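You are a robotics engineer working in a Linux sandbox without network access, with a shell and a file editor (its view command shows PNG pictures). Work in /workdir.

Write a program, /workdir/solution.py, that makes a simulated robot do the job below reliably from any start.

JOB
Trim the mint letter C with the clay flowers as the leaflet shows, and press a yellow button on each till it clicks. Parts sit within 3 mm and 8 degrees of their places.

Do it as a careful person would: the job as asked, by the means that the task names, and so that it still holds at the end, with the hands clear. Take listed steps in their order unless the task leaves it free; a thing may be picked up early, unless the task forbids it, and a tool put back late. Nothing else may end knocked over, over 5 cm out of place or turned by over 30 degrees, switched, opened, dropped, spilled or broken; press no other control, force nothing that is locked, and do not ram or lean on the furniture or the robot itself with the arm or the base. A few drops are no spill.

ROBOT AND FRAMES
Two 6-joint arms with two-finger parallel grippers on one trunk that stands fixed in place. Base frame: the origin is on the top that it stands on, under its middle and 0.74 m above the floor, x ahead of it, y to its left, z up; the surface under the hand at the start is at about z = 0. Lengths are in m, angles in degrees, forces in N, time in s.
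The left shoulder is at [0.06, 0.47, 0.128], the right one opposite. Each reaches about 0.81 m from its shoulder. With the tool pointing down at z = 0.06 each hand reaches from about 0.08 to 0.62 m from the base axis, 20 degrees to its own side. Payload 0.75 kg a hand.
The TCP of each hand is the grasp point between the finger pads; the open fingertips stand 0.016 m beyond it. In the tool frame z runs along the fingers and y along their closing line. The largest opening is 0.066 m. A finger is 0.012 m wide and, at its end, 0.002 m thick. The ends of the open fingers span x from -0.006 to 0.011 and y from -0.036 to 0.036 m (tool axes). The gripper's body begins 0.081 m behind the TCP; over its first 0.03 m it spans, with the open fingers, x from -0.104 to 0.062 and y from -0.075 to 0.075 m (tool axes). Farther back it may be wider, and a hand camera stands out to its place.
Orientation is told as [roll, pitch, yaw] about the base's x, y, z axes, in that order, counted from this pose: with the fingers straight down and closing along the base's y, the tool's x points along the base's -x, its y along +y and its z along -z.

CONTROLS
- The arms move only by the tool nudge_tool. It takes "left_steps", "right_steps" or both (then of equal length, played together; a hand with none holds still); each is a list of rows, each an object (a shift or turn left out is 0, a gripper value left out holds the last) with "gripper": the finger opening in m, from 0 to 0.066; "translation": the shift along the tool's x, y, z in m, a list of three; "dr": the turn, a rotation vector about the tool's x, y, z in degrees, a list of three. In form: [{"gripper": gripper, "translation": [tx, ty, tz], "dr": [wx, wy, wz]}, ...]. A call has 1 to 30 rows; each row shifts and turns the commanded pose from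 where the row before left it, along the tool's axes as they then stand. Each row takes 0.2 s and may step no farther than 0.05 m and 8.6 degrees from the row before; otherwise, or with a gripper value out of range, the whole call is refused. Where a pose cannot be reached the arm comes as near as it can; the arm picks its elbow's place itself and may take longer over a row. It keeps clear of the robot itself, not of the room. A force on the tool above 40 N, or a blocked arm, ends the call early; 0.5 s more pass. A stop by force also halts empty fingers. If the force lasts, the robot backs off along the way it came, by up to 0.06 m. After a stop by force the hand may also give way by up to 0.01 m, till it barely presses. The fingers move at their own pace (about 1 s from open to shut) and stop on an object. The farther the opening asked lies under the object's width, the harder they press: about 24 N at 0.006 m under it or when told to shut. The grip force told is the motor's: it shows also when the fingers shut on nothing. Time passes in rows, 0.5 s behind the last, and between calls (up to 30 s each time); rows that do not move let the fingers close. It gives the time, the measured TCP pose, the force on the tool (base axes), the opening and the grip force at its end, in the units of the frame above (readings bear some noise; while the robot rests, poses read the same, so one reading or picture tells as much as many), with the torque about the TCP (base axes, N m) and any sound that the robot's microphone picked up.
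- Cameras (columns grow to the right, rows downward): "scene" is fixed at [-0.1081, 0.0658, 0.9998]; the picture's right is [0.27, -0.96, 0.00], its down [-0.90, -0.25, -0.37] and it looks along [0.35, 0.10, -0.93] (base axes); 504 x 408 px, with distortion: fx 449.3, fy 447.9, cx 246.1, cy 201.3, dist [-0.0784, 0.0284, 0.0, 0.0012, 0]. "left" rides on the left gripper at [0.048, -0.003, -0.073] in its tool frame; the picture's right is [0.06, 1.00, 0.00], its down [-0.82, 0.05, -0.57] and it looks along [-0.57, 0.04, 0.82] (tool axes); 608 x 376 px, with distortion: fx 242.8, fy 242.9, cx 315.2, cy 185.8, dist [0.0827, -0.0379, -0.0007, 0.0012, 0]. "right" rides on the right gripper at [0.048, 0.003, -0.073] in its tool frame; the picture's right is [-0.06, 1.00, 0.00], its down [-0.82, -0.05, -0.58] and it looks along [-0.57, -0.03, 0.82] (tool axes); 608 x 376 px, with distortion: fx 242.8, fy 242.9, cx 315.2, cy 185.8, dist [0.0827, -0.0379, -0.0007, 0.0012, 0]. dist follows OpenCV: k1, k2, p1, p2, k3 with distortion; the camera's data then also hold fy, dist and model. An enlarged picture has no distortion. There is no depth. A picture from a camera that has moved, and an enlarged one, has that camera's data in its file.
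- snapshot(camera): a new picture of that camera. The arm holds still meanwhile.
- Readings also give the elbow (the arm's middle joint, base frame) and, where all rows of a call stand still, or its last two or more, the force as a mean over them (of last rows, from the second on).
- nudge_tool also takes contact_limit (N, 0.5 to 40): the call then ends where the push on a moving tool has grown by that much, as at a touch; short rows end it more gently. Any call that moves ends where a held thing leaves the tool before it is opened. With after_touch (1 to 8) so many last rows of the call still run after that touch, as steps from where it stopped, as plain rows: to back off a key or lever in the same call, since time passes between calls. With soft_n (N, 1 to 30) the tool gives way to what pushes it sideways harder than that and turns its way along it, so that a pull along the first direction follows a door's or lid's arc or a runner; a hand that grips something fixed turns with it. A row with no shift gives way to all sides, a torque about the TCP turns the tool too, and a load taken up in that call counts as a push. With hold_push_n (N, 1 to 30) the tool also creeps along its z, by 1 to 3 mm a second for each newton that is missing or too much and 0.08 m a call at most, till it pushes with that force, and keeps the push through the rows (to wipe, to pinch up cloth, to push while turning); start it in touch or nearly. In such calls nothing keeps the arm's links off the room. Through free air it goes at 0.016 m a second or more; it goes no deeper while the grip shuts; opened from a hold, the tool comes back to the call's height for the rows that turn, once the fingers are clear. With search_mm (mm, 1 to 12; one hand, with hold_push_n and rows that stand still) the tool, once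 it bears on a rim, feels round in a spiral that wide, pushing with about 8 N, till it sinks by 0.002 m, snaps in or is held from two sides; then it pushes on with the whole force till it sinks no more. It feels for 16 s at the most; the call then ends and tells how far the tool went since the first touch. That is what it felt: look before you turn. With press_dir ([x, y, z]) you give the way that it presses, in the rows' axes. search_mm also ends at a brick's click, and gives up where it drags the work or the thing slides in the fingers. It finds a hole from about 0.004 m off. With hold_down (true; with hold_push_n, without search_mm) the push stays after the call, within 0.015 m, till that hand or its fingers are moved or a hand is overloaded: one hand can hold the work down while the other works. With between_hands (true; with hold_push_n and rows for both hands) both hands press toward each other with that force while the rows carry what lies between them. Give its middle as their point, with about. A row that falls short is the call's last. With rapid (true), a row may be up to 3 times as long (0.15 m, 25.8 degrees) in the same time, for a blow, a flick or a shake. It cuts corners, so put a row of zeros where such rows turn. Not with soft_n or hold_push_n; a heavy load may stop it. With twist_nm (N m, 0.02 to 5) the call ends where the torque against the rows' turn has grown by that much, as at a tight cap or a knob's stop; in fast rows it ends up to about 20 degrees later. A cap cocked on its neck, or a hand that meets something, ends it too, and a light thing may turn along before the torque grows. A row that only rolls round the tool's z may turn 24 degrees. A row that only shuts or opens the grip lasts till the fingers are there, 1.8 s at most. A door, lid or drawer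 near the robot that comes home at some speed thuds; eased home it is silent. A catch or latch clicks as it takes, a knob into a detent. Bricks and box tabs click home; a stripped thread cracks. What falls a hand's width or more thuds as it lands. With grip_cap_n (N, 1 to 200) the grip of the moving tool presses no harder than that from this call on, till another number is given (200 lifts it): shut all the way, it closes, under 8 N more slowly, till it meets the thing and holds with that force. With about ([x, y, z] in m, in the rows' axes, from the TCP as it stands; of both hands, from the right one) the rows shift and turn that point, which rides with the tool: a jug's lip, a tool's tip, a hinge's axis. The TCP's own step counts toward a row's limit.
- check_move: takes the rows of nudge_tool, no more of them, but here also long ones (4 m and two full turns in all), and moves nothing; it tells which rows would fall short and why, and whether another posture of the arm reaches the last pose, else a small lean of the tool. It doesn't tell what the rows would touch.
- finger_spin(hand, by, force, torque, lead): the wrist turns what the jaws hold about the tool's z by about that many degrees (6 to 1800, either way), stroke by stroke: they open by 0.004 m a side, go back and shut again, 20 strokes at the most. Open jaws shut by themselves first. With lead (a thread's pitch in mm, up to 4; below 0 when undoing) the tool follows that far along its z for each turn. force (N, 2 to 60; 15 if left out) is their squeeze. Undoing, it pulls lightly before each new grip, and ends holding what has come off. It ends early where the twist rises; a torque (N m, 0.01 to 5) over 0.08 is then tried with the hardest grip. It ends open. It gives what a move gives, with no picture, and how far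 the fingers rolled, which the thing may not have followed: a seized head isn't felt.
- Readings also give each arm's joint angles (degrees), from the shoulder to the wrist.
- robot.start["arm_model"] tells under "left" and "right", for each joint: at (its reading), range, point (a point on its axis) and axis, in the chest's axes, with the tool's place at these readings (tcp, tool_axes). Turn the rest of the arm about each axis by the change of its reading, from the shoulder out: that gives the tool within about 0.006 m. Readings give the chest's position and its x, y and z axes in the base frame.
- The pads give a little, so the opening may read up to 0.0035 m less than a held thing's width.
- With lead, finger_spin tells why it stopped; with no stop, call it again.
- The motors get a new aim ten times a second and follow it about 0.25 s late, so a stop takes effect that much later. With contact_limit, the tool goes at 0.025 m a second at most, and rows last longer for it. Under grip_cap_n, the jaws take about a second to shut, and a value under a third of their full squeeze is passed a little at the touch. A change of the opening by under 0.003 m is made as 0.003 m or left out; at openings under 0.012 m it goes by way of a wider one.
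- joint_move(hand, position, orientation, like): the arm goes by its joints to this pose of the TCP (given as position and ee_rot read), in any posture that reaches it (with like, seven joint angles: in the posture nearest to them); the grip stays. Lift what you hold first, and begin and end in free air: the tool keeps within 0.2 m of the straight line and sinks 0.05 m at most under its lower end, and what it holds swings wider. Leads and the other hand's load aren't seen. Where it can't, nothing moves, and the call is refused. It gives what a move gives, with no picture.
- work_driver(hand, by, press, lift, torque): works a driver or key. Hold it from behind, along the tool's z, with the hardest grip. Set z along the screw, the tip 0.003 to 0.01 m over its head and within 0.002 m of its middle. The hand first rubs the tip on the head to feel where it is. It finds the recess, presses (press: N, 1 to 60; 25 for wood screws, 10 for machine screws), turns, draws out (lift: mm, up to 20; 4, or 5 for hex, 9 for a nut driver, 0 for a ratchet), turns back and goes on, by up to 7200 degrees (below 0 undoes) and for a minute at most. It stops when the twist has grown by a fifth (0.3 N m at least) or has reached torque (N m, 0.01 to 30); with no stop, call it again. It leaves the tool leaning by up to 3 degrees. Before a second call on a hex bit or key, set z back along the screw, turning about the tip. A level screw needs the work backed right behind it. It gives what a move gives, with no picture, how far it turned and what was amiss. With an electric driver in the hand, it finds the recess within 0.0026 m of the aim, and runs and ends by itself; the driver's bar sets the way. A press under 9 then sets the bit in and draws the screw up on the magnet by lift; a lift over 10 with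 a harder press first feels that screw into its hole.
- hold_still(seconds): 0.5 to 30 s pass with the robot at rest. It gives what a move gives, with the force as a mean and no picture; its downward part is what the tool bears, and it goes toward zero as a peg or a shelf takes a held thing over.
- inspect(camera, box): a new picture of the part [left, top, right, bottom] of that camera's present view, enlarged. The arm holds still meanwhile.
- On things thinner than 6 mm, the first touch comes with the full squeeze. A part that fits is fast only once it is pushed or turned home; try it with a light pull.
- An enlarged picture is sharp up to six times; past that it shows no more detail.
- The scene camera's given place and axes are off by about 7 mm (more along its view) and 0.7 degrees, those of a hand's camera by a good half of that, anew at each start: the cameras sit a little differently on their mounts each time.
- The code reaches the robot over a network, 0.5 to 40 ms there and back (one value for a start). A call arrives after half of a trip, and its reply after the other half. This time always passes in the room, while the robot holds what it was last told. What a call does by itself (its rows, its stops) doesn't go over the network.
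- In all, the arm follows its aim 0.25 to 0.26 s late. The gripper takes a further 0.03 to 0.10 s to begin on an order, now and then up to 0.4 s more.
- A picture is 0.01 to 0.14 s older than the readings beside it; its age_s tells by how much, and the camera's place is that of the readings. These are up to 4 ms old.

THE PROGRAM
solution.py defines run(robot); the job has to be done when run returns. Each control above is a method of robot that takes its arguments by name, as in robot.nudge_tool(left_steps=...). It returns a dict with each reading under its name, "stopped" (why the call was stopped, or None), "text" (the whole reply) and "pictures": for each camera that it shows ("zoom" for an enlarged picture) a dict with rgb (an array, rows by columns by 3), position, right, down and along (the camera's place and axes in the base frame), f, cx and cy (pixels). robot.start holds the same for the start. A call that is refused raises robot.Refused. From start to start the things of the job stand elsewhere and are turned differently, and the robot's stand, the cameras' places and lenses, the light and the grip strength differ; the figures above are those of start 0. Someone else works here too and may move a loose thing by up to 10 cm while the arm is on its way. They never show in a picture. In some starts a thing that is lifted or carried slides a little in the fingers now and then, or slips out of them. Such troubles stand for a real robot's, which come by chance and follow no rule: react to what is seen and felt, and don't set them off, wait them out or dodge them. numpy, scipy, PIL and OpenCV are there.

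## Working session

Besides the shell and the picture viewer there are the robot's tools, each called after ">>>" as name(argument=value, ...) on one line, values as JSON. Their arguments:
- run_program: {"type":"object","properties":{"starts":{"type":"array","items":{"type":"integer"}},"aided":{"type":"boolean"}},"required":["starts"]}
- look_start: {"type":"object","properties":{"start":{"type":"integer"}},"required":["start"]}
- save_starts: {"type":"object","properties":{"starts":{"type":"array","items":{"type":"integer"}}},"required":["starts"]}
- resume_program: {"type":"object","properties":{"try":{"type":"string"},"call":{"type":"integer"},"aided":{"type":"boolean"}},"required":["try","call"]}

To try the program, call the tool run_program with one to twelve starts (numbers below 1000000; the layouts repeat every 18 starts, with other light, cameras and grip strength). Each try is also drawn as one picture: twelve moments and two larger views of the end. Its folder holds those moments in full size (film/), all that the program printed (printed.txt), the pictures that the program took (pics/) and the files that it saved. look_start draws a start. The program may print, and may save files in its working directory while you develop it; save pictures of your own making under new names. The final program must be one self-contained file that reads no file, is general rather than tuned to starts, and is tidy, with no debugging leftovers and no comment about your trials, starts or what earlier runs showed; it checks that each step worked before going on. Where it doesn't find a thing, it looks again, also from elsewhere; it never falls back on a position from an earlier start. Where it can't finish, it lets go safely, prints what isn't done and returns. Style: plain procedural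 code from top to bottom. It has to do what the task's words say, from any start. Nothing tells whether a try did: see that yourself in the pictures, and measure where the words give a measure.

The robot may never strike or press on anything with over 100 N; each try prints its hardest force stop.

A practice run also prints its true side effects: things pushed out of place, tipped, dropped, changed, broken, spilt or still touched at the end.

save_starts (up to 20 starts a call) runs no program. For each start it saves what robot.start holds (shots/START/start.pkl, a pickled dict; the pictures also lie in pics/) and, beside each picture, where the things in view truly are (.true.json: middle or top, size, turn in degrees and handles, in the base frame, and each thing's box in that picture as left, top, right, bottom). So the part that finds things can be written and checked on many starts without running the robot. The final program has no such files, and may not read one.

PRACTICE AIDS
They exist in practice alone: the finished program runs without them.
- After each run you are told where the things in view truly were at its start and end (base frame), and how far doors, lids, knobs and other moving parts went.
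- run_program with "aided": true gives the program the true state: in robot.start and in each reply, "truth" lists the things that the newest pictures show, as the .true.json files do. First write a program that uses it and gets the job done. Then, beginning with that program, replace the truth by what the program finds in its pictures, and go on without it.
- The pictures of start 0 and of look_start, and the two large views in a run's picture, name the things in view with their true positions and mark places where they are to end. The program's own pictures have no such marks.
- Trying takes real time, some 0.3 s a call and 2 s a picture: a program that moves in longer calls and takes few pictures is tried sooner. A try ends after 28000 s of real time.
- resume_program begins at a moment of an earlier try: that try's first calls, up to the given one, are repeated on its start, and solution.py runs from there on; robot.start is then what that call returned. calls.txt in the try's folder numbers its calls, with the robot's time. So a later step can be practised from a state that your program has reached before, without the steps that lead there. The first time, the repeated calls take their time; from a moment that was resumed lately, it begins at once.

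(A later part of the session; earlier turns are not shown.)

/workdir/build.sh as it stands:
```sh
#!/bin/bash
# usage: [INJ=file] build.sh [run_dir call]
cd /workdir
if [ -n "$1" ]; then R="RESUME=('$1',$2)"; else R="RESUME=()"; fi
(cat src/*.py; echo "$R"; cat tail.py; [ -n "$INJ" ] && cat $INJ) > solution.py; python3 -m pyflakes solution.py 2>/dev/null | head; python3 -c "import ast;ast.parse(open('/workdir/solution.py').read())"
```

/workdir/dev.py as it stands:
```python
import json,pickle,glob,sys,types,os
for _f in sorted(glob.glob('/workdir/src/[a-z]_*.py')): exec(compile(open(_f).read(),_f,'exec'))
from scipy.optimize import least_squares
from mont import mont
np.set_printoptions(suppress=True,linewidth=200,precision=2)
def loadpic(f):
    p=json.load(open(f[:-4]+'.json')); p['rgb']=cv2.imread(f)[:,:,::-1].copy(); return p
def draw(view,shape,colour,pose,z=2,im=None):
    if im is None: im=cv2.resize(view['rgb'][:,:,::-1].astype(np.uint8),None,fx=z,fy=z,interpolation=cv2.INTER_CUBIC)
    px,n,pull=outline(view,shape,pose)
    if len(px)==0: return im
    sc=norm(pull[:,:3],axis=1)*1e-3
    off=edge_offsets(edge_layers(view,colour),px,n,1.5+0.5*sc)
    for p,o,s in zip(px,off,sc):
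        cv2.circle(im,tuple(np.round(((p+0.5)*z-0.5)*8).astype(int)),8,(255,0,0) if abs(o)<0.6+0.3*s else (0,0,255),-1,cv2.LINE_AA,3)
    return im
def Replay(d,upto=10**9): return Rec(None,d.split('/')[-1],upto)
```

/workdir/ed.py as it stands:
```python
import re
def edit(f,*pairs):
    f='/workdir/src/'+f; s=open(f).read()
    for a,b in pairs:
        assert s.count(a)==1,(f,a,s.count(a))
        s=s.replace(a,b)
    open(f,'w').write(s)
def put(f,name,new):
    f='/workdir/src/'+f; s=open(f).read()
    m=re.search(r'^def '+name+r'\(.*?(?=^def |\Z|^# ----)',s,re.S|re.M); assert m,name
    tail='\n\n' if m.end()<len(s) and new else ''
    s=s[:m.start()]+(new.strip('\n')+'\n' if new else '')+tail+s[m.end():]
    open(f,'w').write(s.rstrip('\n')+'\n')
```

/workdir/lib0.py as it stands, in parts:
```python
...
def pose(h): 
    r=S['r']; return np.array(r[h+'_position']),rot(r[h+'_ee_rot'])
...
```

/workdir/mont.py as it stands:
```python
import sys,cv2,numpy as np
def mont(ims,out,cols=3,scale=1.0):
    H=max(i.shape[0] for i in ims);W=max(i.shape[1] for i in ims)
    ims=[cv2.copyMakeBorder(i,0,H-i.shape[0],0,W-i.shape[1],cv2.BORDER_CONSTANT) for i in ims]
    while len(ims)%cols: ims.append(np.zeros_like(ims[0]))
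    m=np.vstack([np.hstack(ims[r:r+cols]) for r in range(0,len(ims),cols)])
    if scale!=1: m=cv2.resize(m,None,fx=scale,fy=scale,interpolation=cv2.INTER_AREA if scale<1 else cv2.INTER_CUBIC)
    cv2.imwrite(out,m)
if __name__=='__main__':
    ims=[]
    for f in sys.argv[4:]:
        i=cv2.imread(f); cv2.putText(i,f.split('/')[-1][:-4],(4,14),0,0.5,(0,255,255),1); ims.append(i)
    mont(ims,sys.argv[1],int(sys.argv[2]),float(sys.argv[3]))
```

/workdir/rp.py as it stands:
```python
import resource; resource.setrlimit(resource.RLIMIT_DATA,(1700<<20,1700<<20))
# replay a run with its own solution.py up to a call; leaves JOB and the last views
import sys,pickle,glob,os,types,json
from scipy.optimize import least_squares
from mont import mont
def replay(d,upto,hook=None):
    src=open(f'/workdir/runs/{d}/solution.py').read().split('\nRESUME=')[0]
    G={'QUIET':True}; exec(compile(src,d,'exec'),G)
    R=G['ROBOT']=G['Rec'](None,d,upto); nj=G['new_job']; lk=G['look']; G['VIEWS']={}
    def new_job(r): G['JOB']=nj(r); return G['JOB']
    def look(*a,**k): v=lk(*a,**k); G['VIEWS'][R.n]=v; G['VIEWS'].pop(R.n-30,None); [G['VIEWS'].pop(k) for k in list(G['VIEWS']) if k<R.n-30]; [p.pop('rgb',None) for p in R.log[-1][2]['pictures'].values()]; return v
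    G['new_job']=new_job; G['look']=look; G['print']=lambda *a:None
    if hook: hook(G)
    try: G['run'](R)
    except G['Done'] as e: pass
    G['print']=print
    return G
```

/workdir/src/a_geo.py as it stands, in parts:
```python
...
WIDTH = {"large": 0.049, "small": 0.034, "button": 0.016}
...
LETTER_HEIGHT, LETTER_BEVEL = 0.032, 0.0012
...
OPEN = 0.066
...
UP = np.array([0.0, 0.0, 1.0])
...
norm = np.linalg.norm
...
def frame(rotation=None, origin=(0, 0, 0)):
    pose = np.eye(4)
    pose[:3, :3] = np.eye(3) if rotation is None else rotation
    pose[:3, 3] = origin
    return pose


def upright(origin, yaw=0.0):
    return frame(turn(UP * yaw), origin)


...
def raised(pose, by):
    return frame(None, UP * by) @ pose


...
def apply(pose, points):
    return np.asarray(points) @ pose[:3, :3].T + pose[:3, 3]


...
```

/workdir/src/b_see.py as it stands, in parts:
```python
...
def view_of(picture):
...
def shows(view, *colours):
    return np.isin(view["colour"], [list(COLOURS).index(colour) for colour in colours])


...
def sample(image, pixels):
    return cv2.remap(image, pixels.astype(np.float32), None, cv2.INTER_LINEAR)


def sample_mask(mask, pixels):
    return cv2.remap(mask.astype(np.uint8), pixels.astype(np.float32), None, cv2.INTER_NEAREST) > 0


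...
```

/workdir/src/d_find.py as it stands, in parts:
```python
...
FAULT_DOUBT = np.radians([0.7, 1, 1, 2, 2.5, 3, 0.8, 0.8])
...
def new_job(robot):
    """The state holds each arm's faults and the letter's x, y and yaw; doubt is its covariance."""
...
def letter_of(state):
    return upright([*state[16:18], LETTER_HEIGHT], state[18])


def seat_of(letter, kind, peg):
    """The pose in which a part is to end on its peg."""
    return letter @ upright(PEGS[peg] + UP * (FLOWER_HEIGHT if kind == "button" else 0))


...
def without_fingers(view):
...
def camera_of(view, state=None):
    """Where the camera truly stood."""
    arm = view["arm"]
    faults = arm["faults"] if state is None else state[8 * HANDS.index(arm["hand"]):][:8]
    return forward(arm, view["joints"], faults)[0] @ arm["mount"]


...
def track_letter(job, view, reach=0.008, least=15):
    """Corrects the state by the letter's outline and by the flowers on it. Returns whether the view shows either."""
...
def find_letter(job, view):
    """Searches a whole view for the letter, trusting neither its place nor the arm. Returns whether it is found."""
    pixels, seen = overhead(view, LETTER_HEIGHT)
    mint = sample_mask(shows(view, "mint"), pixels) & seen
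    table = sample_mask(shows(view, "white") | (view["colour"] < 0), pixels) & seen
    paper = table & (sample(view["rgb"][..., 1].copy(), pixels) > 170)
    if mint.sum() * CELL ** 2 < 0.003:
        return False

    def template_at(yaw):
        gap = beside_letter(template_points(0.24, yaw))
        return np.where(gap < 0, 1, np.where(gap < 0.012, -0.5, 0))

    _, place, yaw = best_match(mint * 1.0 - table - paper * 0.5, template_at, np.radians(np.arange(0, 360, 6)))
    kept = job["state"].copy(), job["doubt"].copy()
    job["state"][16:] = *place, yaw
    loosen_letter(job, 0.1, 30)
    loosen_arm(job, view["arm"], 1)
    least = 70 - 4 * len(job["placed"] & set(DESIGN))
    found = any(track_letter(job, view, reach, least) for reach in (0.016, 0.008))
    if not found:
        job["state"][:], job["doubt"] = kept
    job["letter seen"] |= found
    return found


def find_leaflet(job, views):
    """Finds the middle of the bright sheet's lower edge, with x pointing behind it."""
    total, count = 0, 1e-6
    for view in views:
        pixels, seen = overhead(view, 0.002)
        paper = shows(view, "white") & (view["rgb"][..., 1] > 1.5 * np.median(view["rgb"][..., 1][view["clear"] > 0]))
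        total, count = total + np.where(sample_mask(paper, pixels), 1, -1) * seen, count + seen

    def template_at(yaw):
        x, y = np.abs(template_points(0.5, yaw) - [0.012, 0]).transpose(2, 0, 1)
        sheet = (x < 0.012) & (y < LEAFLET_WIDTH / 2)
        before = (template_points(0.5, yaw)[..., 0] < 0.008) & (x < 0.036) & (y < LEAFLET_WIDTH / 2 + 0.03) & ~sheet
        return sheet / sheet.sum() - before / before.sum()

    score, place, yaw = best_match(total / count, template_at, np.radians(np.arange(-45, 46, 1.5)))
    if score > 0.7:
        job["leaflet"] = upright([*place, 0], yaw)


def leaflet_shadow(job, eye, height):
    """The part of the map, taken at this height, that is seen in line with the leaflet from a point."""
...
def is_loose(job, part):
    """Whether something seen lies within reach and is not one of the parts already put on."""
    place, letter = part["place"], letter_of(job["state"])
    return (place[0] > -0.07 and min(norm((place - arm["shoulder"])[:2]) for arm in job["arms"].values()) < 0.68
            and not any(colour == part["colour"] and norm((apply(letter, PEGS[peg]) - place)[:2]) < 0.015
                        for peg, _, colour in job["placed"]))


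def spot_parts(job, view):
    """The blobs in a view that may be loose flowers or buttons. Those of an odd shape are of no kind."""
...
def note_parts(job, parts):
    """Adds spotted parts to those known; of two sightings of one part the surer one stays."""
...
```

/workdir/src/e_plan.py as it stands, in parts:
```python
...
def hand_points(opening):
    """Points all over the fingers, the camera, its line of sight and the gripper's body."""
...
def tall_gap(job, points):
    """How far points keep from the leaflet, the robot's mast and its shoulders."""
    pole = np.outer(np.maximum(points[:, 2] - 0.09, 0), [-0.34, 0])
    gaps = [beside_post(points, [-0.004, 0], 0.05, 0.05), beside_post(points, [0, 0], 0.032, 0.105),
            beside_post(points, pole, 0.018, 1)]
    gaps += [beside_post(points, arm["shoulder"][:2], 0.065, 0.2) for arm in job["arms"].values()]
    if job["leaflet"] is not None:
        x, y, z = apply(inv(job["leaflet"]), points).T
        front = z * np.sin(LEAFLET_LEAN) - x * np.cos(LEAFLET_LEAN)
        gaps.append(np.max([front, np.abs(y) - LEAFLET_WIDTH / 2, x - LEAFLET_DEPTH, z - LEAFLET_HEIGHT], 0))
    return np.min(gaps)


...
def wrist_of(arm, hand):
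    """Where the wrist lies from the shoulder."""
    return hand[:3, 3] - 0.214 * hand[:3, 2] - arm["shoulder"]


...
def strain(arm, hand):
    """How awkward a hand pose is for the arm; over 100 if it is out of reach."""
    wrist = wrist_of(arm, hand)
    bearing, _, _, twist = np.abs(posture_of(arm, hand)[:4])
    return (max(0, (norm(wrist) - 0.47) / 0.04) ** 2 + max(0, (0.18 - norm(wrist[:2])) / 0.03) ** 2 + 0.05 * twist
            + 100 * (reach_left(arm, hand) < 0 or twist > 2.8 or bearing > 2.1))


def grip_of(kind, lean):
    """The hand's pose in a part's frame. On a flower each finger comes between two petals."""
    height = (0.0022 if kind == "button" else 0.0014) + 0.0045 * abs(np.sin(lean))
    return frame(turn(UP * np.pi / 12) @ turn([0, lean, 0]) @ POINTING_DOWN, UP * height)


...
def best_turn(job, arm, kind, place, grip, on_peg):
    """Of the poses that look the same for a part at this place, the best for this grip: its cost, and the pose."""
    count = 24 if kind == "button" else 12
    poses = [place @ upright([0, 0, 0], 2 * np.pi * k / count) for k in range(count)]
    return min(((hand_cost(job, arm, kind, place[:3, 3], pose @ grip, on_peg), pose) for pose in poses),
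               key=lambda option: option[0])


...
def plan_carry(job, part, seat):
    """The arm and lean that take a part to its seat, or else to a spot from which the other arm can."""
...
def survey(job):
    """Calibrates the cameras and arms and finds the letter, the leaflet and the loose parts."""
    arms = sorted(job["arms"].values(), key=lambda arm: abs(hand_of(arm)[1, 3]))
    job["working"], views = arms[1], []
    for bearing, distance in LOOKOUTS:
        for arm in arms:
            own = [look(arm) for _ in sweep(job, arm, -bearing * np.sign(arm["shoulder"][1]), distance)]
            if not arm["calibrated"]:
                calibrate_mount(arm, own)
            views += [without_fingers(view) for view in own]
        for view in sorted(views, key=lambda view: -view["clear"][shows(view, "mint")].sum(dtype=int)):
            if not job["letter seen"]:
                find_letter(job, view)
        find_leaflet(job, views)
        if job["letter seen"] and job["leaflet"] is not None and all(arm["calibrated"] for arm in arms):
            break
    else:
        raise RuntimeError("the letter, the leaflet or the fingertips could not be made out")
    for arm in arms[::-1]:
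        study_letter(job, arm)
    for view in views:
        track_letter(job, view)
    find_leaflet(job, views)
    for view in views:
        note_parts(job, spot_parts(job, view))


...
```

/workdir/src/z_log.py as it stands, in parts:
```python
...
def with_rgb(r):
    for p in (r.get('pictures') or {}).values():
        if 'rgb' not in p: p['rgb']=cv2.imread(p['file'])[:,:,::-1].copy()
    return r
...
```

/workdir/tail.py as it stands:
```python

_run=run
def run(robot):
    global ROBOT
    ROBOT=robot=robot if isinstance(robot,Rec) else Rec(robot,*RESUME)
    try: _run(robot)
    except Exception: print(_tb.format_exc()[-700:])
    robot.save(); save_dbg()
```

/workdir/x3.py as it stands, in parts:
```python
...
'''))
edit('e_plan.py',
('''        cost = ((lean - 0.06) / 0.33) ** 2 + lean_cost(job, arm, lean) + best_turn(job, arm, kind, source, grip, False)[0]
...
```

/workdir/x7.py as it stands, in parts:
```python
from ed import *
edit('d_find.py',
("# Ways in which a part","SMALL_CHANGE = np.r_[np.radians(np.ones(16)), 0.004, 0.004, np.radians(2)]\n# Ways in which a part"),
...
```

```bash
cd /workdir && cat y2.py; python3 - <<'E'
from ed import *
edit('d_find.py',
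('''    mint = sample_mask(shows(view, "mint"), pixels) & seen
    table = sample_mask(shows(view, "white") | (view["colour"] < 0), pixels) & seen
    paper = table & (sample(view["rgb"][..., 1].copy(), pixels) > 170)
''','''    seen &= ~leaflet_shadow(job, camera_of(view)[:3, 3], LETTER_HEIGHT)
    mint = sample_mask(shows(view, "mint") | view["glare"], pixels) & seen
    table = sample_mask(shows(view, "white") | (view["colour"] < 0), pixels) & seen & ~mint
'''),
("mint * 1.0 - table - paper * 0.5","mint * 1.0 - table"))
edit('e_plan.py',
('''        for view in sorted(views, key=lambda view: -view["clear"][shows(view, "mint")].sum(dtype=int)):
            if not job["letter seen"]:
                find_letter(job, view)
        find_leaflet(job, views)
        if job["letter seen"] and job["leaflet"] is not None and all(arm["calibrated"] for arm in arms):
''','''        find_leaflet(job, views)
        for view in sorted(views, key=lambda view: -view["clear"][shows(view, "mint")].sum(dtype=int)):
            if job["leaflet"] is not None and not job["letter seen"]:
                find_letter(job, view)
        if job["letter seen"] and all(arm["calibrated"] for arm in arms):
'''))
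E
```

```text
# collect survey views (with the calibrated mount and the final faults) from dev runs
exec(open('/workdir/rp.py').read())
import numpy as np
out=[]
for d in sys.argv[2:]:
    V=[]
    def hook(G):
        lk=G['look']
        def look(*a,**k): v=lk(*a,**k); V.append((G['ROBOT'].n,v)); return v
        G['look']=look
        def do_steps(job): raise G['Done']()
        G['do_steps']=do_steps
    G=replay(d,200,hook); job=G['JOB']; log=G['ROBOT'].old
    arms={h:{k:v for k,v in a.items() if k!='robot'} for h,a in job['arms'].items()}
    out.append({'run':d,'state':job['state'].copy(),'arms':arms,'views':[(n,v['arm']['hand'],v['joints'],v['opening'],{k:x for k,x in list(log[n][2]['pictures'].values())[0].items() if k!='rgb'}) for n,v in V]})
pickle.dump(out,open(sys.argv[1],'wb'))
```

```bash
cd /workdir && export OMP_NUM_THREADS=1 OPENBLAS_NUM_THREADS=1; python3 y2.py sv3.pkl $(ls runs | grep ^028) && cat > z6.py <<'E'
# the first round of the survey, offline, with the present code
exec(open('/workdir/dev.py').read()); QUIET=True
_b=best_match
def best_match(*a):
    r=_b(*a); best_match.last=r; return r
for fn in sys.argv[1:]:
  for rec in pickle.load(open(fn,'rb')):
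    state=np.zeros(19); arms={k:dict(a,faults=state[8*i:8*i+8]) for i,(k,a) in enumerate(rec['arms'].items())}
    job={'state':state,'doubt':np.diag(np.r_[FAULT_DOUBT,FAULT_DOUBT,1,1,1]**2),'arms':arms,'last joints':None,'letter seen':False,'placed':set(),'leaflet':None,'loose':[]}
    vs=[without_fingers(dict(view_of(with_rgb({'pictures':{'a':dict(p)}})['pictures']['a']),arm=arms[h],joints=j,opening=op)) for n,h,j,op,p in rec['views']]
    views=vs[:-4]; find_leaflet(job,views); s0=best_match.last[0]; l0=job['leaflet']; k=0
    for view in sorted(views, key=lambda view: -view["clear"][shows(view, "mint")].sum(dtype=int)):
        if job["leaflet"] is not None and not job["letter seen"]:
            find_letter(job, view); k+=1
    if not job['letter seen']: print(rec['run'],'NO',round(s0,2)); continue
    ok=[int(track_letter(job,v) or 2*find_letter(job,v)) for v in vs[-4:]]
    t=sum(track_letter(job,v) for v in views); find_leaflet(job,views)
    for v in views: note_parts(job,spot_parts(job,v))
    th={}
    for g in glob.glob(f"shots/{int(rec['run'].split('start')[1])%18}/pics/*.true.json"):
        for o in json.load(open(g))['things']:
            if 'flower' in o['name']: th[tuple(o['centre'][:2])]=o['name']
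    P=np.array(list(th)); d=np.array([norm(P-p['place'][:2],axis=1) for p in job['loose']])
    print(rec['run'],len(views),round(s0,2),round(best_match.last[0],2),'dl',round(norm(l0[:3,3]-job['leaflet'][:3,3])*1e3),'tries',k,ok,t,'dletter',np.round((state[16:18]-rec['state'][16:18])*1e3,1),'missed',P[d.min(0)>0.03].tolist(),'false',[(p['kind'],p['colour'],np.round(p['place']*1e3).tolist(),round(p['doubt'],2)) for p,x in zip(job['loose'],d.min(1)) if x>0.03],flush=True)
E
(python3 z6.py sv1.pkl sv3.pkl > o1.txt & python3 z6.py sv2.pkl > o2.txt; wait); cat o1.txt o2.txt
```

```text
024_start36 12 1.25 1.83 dl 28 tries 1 [1, 1, 1, 1] 8 dletter [ 0.  -0.1] missed [] false [('button', 'yellow', [325.0, 128.0, 32.0], np.float64(0.69))]
024_start37 12 0.98 1.65 dl 4 tries 1 [1, 1, 1, 1] 10 dletter [ 0.5 -0.3] missed [] false [('small', 'white', [626.0, 349.0, 0.0], np.float64(0.64))]
024_start38 12 1.41 1.6 dl 16 tries 1 [1, 1, 1, 1] 9 dletter [-0.2 -0.2] missed [] false [('small', 'white', [77.0, 586.0, 0.0], np.float64(0.74))]
024_start39 12 1.25 1.85 dl 28 tries 1 [1, 1, 1, 1] 9 dletter [ 0.4 -0. ] missed [] false [('small', 'white', [740.0, 462.0, 0.0], np.float64(0.95)), ('small', 'white', [231.0, -49.0, 32.0], np.float64(0.64))]
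024_start40 12 1.6 1.74 dl 34 tries 1 [1, 1, 1, 1] 9 dletter [0.5 0.2] missed [] false [('small', 'white', [719.0, 340.0, 0.0], np.float64(0.77))]
024_start41 12 0.97 1.76 dl 26 tries 1 [1, 1, 2, 1] 8 dletter [ 0.1 -1.2] missed [] false []
024_start42 12 0.91 1.65 dl 8 tries 1 [1, 1, 1, 1] 8 dletter [0.2 0.1] missed [] false []
024_start43 12 1.16 1.79 dl 20 tries 1 [1, 1, 1, 1] 9 dletter [0.7 0.2] missed [] false [('large', 'white', [225.0, -60.0, 32.0], np.float64(0.97)), ('large', 'white', [212.0, 192.0, 0.0], np.float64(0.31))]
024_start44 12 1.68 1.82 dl 18 tries 1 [2, 1, 1, 1] 9 dletter [ 0.4 -0. ] missed [] false [('small', 'white', [476.0, 586.0, 0.0], np.float64(1.08)), ('small', 'white', [105.0, 586.0, 0.0], np.float64(0.79))]
024_start45 12 1.38 1.59 dl 9 tries 1 [1, 1, 1, 1] 6 dletter [ 0.3 -0.3] missed [] false [('small', 'purple', [107.0, 305.0, 0.0], np.float64(0.33))]
024_start46 12 0.78 1.7 dl 10 tries 1 [1, 1, 1, 1] 10 dletter [0.2 0.2] missed [] false [('small', 'white', [680.0, 353.0, 0.0], np.float64(0.63))]
024_start47 12 1.52 1.7 dl 22 tries 1 [1, 1, 1, 1] 8 dletter [-0.5 -0.4] missed [] false [('small', 'white', [713.0, 324.0, 0.0], np.float64(0.69))]
028_start907 12 1.12 1.82 dl 18 tries 1 [1, 1, 1, 1] 9 dletter [ 0. -0.] missed [] false []
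028_start912 12 1.32 1.77 dl 26 tries 1 [1, 1, 1, 1] 9 dletter [-0. -0.] missed [] false [('small', 'white', [87.0, 583.0, 0.0], np.float64(0.81))]
028_start913 12 1.75 1.63 dl 25 tries 1 [2, 1, 1, 1] 10 dletter [0. 0.] missed [] false [('small', 'white', [513.0, -266.0, 0.0], np.float64(1.0)), ('small', 'white', [101.0, 585.0, 0.0], np.float64(0.69))]
028_start914 12 1.02 1.73 dl 16 tries 1 [1, 1, 1, 1] 9 dletter [0. 0.] missed [] false []
028_start915 12 1.57 1.66 dl 9 tries 2 [1, 1, 1, 1] 10 dletter [2.4 0.8] missed [] false [('large', 'white', [723.0, 353.0, 0.0], np.float64(1.03))]
028_start916 12 1.37 1.84 dl 12 tries 2 [1, 1, 1, 1] 8 dletter [0. 0.] missed [] false [('small', 'white', [723.0, 365.0, 0.0], np.float64(0.7))]
028_start917 12 1.44 1.81 dl 20 tries 1 [1, 1, 1, 1] 10 dletter [0. 0.] missed [] false [('small', 'white', [396.0, 551.0, 0.0], np.float64(0.93)), ('small', 'white', [725.0, 331.0, 0.0], np.float64(0.71))]
028_start918 12 1.3 1.8 dl 29 tries 1 [1, 1, 1, 1] 8 dletter [ 0.1 -0.1] missed [] false [('button', 'yellow', [325.0, 128.0, 32.0], np.float64(0.58))]
028_start919 12 1.04 1.67 dl 6 tries 1 [1, 1, 1, 1] 10 dletter [0. 0.] missed [] false [('small', 'white', [625.0, 355.0, 0.0], np.float64(0.64))]
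028_start920 12 1.35 1.68 dl 22 tries 1 [2, 1, 1, 1] 9 dletter [0. 0.] missed [] false [('small', 'white', [675.0, 356.0, 0.0], np.float64(0.7))]
028_start921 12 1.26 1.8 dl 30 tries 2 [1, 1, 1, 1] 10 dletter [ 0.2 -0.2] missed [] false [('small', 'white', [737.0, 457.0, 0.0], np.float64(0.9))]
028_start922 12 1.5 1.7 dl 34 tries 1 [1, 1, 1, 1] 9 dletter [0. 0.] missed [] false []
025_start48 12 1.33 1.79 dl 26 tries 1 [1, 1, 1, 1] 9 dletter [-0.3 -0.2] missed [] false [('small', 'white', [99.0, 586.0, 0.0], np.float64(0.78))]
025_start49 12 1.74 1.79 dl 18 tries 1 [1, 1, 1, 1] 10 dletter [0.1 0.1] missed [] false []
025_start50 12 1.04 1.73 dl 17 tries 1 [1, 1, 1, 1] 9 dletter [0.3 0.2] missed [] false [('small', 'white', [728.0, 574.0, 0.0], np.float64(0.6)), ('small', 'white', [731.0, 369.0, 0.0], np.float64(0.6))]
025_start51 12 1.48 1.8 dl 7 tries 1 [1, 1, 1, 1] 10 dletter [-0.  -0.1] missed [] false [('small', 'white', [727.0, 359.0, 0.0], np.float64(0.67))]
025_start52 12 1.47 1.83 dl 10 tries 1 [1, 1, 1, 1] 9 dletter [ 0.1 -0.2] missed [] false []
025_start53 12 1.4 1.8 dl 22 tries 1 [1, 1, 1, 1] 10 dletter [-0.4 -0.6] missed [] false [('small', 'white', [380.0, 552.0, 0.0], np.float64(0.98))]
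025_start55 12 1.07 1.66 dl 8 tries 1 [1, 1, 1, 1] 10 dletter [ 0.5 -0.2] missed [] false []
025_start58 12 1.54 1.69 dl 28 tries 1 [1, 1, 1, 1] 9 dletter [-0.2  1. ] missed [] false [('small', 'white', [442.0, 586.0, 0.0], np.float64(1.05)), ('small', 'white', [137.0, 585.0, 0.0], np.float64(1.08)), ('small', 'white', [462.0, -228.0, 0.0], np.float64(0.92))]
025_start61 12 1.08 1.78 dl 18 tries 1 [1, 1, 1, 1] 9 dletter [0.2 0.2] missed [] false [('small', 'white', [376.0, 587.0, 0.0], np.float64(1.13))]
025_start63 12 1.43 1.72 dl 12 tries 1 [1, 1, 1, 1] 9 dletter [ 0.2 -0.1] missed [] false [('small', 'purple', [102.0, 305.0, 0.0], np.float64(0.34))]
025_start64 12 0.82 1.77 dl 19 tries 1 [1, 1, 1, 1] 10 dletter [-0.9  0.5] missed [] false [('small', 'white', [674.0, 355.0, 0.0], np.float64(0.6))]
025_start65 12 1.53 1.81 dl 22 tries 1 [1, 1, 1, 1] 8 dletter [-0.3 -0.4] missed [] false [('small', 'white', [443.0, 546.0, 0.0], np.float64(0.97)), ('small', 'white', [361.0, 555.0, 0.0], np.float64(0.72))]
027_start907 12 1.11 1.83 dl 16 tries 1 [1, 1, 1, 1] 9 dletter [ 0.3 -0.2] missed [] false []
```

```bash
cd /workdir && python3 - <<'E'
from ed import *
edit('e_plan.py',
('''            if job["leaflet"] is not None and not job["letter seen"]:
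                find_letter(job, view)
        if job["letter seen"] and all(arm["calibrated"] for arm in arms):
''','''            if not job["letter seen"]:
                find_letter(job, view)
        find_leaflet(job, views)
        if job["letter seen"] and job["leaflet"] is not None and all(arm["calibrated"] for arm in arms):
'''),
("twist > 2.8 or bearing > 2.1","twist > 2.8 or bearing > 2.8"))
edit('d_find.py',
('''    seen &= ~leaflet_shadow(job, camera_of(view)[:3, 3], LETTER_HEIGHT)
''','''    if job["leaflet"] is not None:
        seen &= ~leaflet_shadow(job, camera_of(view)[:3, 3], LETTER_HEIGHT)
'''),
('''    """Whether something seen lies within reach and is not one of the parts already put on."""
    place, letter = part["place"], letter_of(job["state"])
    return (place[0] > -0.07 and min(norm((place - arm["shoulder"])[:2]) for arm in job["arms"].values()) < 0.68
''','''    """Whether something seen lies within reach and is neither the mast's foot nor a part already put on."""
    place, letter = part["place"], letter_of(job["state"])
    return (norm(place[:2]) > 0.05 and min(norm((place - arm["shoulder"])[:2]) for arm in job["arms"].values()) < 0.68
'''))
E
cat > z7.py <<'E'
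# plans over the rear of the table: cost, arm, and the forearm's gap to the mast along the travel
exec(open('/workdir/dev.py').read()); QUIET=True
class R: start=pickle.load(open('shots/1/start.pkl','rb'))
job=new_job(R); job['state'][16:]=0.24,-0.087,np.radians(-97); job['leaflet']=upright([0.41,-0.064,0],0)
def fore_gap(arm,hand):
    wrist=wrist_of(arm,hand); slope=np.arcsin(wrist[2]/norm(wrist))-np.arccos(min(1,norm(wrist)/0.606))
    f=np.r_[np.cos(slope)*wrist[:2]/norm(wrist[:2]),np.sin(slope)]
    P=arm['shoulder']+wrist-np.outer(np.linspace(-0.03,0.3,23),f)
    pole=np.outer(np.maximum(P[:,2]-0.09,0),[-0.34,0]); return (norm(P[:,:2]-pole,axis=1)-0.018).min()
kind=sys.argv[1]; seat=seat_of(letter_of(job['state']),kind,2)
ys=np.arange(0.15,-0.6,-0.04); print('     ',' '.join(f'{y*100:8.0f}' for y in ys))
for x in np.arange(0.06,-0.18,-0.03):
    row=[]
    for y in ys:
        part={'kind':kind,'colour':'white','place':np.array([x,y,0])}
        try:
            arm,lean,spot=plan_carry(job,part,seat); g=grip_of(kind,lean); c,pose=best_turn(job,arm,kind,upright(part['place']),g,False)
            hs=[pose@g,pose@g@frame(None,-UP*0.07/np.cos(lean)),raised(pose@g,0.07)]
            tg=min(tall_gap(job,apply(h,hand_points(OPEN if i==1 else WIDTH[kind]+0.012))) for i,h in enumerate(hs))
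            row.append(f"{arm['hand'][0]}{tg*100:3.0f}/{min(min(fore_gap(arm,h) for h in hs),0.99)*100:2.0f}{'*' if spot is not None else ' '}")
        except RuntimeError: row.append('    -   ')
    print(f'{x*100:5.0f}',' '.join(row),flush=True)
E
export OMP_NUM_THREADS=1 OPENBLAS_NUM_THREADS=1; (python3 z7.py large > o1.txt & python3 z7.py button > o2.txt; wait); cat o1.txt o2.txt
```

```text
            15       11        7        3       -1       -5       -9      -13      -17      -21      -25      -29      -33      -37      -41      -45      -49      -53      -57
    6 l  5/19  l  5/20  l  3/17  l  2/19  r  1/18  r  1/16  r  3/17  r  3/13  r  5/16  r  6/19  r  8/23  r  4/27  r  2/23  r  2/19      -        -        -        -    r  2/45 
    3 l  5/19  l  4/18  l  2/17  l -0/15      -    r  1/16  r  2/16  r  3/11  r  5/14  r  5/18  r  8/22  r  4/26  r  3/22  r  2/18      -        -        -        -    r  2/46 
    0 l  6/17  l  4/15  l  1/14      -        -    r -0/12  r  3/17  r  3/12  r  4/13  r  5/17  r  8/21  r  5/25  r  2/25  r  3/23  r  1/27      -        -    r  1/46  r  3/48 
   -3 l  5/15  l  4/14  l  2/14      -        -    r  0/12  r  3/13  r  3/ 9  r  5/13  r  5/17  r  8/21  r  6/25  r  4/26  r  2/28  r  3/29      -        -    r  3/48  r  2/45 
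   -6 l  6/16  l  5/15  l  2/12  l -0/11  r -1/10  r  2/13  r  2/10  r  3/ 9  r  3/13  r  6/17  r  8/21  r  7/25  r  4/29  r  3/31  r  4/38      -        -    r  4/48  r  3/46 
   -9 l  6/15  l  5/15  l  3/13  l  1/11  r  1/ 9  r  1/ 9  r  3/ 9  r  4/ 9  r  5/13  r  8/17  r 11/21  r  9/26  r  6/30  r  4/34  r  3/38      -        -    r  3/48  r  4/47 
  -12 l  6/13  l  5/15  l  6/15  l  4/13  r  2/ 9  r  2/ 8  r  3/ 8  r  4/11  r  7/15  r 10/18  r 13/22  r 11/26  r  9/31  r  6/35      -        -        -        -    r  6/48 
  -15 l  8/15  l 10/20  l  8/18  r  0/ 8  r -0/ 7  r  2/ 8  r  4/10  r  6/13  r  9/16  r 12/20  r 15/24  r 13/28  r 11/32  r  9/36      -        -        -        -    r  9/48 
            15       11        7        3       -1       -5       -9      -13      -17      -21      -25      -29      -33      -37      -41      -45      -49      -53      -57
    6 l  5/19  l  5/20  l  3/17  l  2/18  r  1/19  r  2/18  r  3/17  r  4/13  r  5/16  r  5/19  r  8/23  r  4/27  r  3/24  r  2/20      -        -        -        -    r  2/45 
    3 l  4/16  l  4/18  l  2/17      -        -    r  1/15  r  2/16  r  3/11  r  5/14  r  5/18  r  8/22  r  4/26  r  3/22  r  2/18      -        -        -        -    r  2/46 
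    0 l  4/12  l  4/15  l  1/14      -        -        -    r  3/17  r  2/ 9  r  5/13  r  5/17  r  8/21  r  5/25  r  2/26  r  2/23  r  1/27      -        -    r  1/46  r  2/45 
   -3 l  4/13  l  4/14  l  2/14      -        -    r  0/12  r  3/13  r  3/ 9  r  4/13  r  5/17  r  8/21  r  6/25  r  3/29  r  2/28  r  3/33      -        -    r  3/48  r  2/45 
   -6 l  5/13  l  5/14  l  2/12  l  1/12  r -1/10  r  2/13  r  3/11  r  3/ 9  r  3/13  r  6/17  r  8/21  r  8/25  r  4/29  r  3/31  r  2/35      -        -    r  2/48  r  3/46 
   -9 l  5/13  l  4/14  l  3/13  l  1/11  l  1/12  r  1/ 9  r  3/ 9  r  4/ 9  r  5/13  r  6/17  r  9/21  r  9/26  r  6/30  r  4/34  r  3/38      -        -    r  3/48  r  4/47 
  -12 l  4/11  l  5/15  l  6/15  l  4/13  r  2/ 9  r  2/ 8  r  2/ 8  r  3/11  r  5/15  r  8/18  r 13/22  r 11/26  r  9/31  r  6/35      -        -        -        -    r  6/48 
  -15 l  8/15  l  8/18  l  8/18  l  6/16  r -0/ 7  r  2/ 8  r  3/10  r  5/13  r  7/16  r 12/20  r 15/24  r 13/28  r 11/32  r  9/36      -        -        -        -    r  9/48 
```

```bash
cd /workdir && python3 z6.py sv3.pkl | cut -c1-110 && ./build.sh
```

```text
028_start907 12 1.12 1.82 dl 18 tries 1 [1, 1, 1, 1] 9 dletter [ 0. -0.] missed [] false [('large', 'white', [
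028_start912 12 1.32 1.77 dl 26 tries 1 [1, 1, 1, 1] 9 dletter [-0. -0.] missed [] false [('small', 'white', [
028_start913 12 1.75 1.63 dl 25 tries 1 [2, 1, 1, 1] 10 dletter [0. 0.] missed [] false [('small', 'white', [5
028_start914 12 1.02 1.73 dl 16 tries 1 [1, 1, 1, 1] 9 dletter [0. 0.] missed [] false [('large', 'white', [-1
028_start915 12 1.57 1.66 dl 9 tries 2 [1, 1, 1, 1] 10 dletter [2.4 0.8] missed [] false [('large', 'white', [
028_start916 12 1.37 1.84 dl 12 tries 2 [1, 1, 1, 1] 8 dletter [0. 0.] missed [] false [('small', 'white', [-1
028_start917 12 1.44 1.81 dl 20 tries 1 [1, 1, 1, 1] 10 dletter [0. 0.] missed [] false [('small', 'white', [3
028_start918 12 1.3 1.8 dl 29 tries 1 [1, 1, 1, 1] 8 dletter [ 0.1 -0.1] missed [] false [('button', 'yellow',
028_start919 12 1.04 1.67 dl 6 tries 1 [1, 1, 1, 1] 10 dletter [0. 0.] missed [] false [('small', 'white', [62
028_start920 12 1.35 1.68 dl 22 tries 1 [2, 1, 1, 1] 9 dletter [0. 0.] missed [] false [('small', 'white', [67
028_start921 12 1.26 1.8 dl 30 tries 2 [1, 1, 1, 1] 10 dletter [ 0.2 -0.2] missed [] false [('small', 'white',
028_start922 12 1.5 1.7 dl 34 tries 1 [1, 1, 1, 1] 9 dletter [0. 0.] missed [] false []
```

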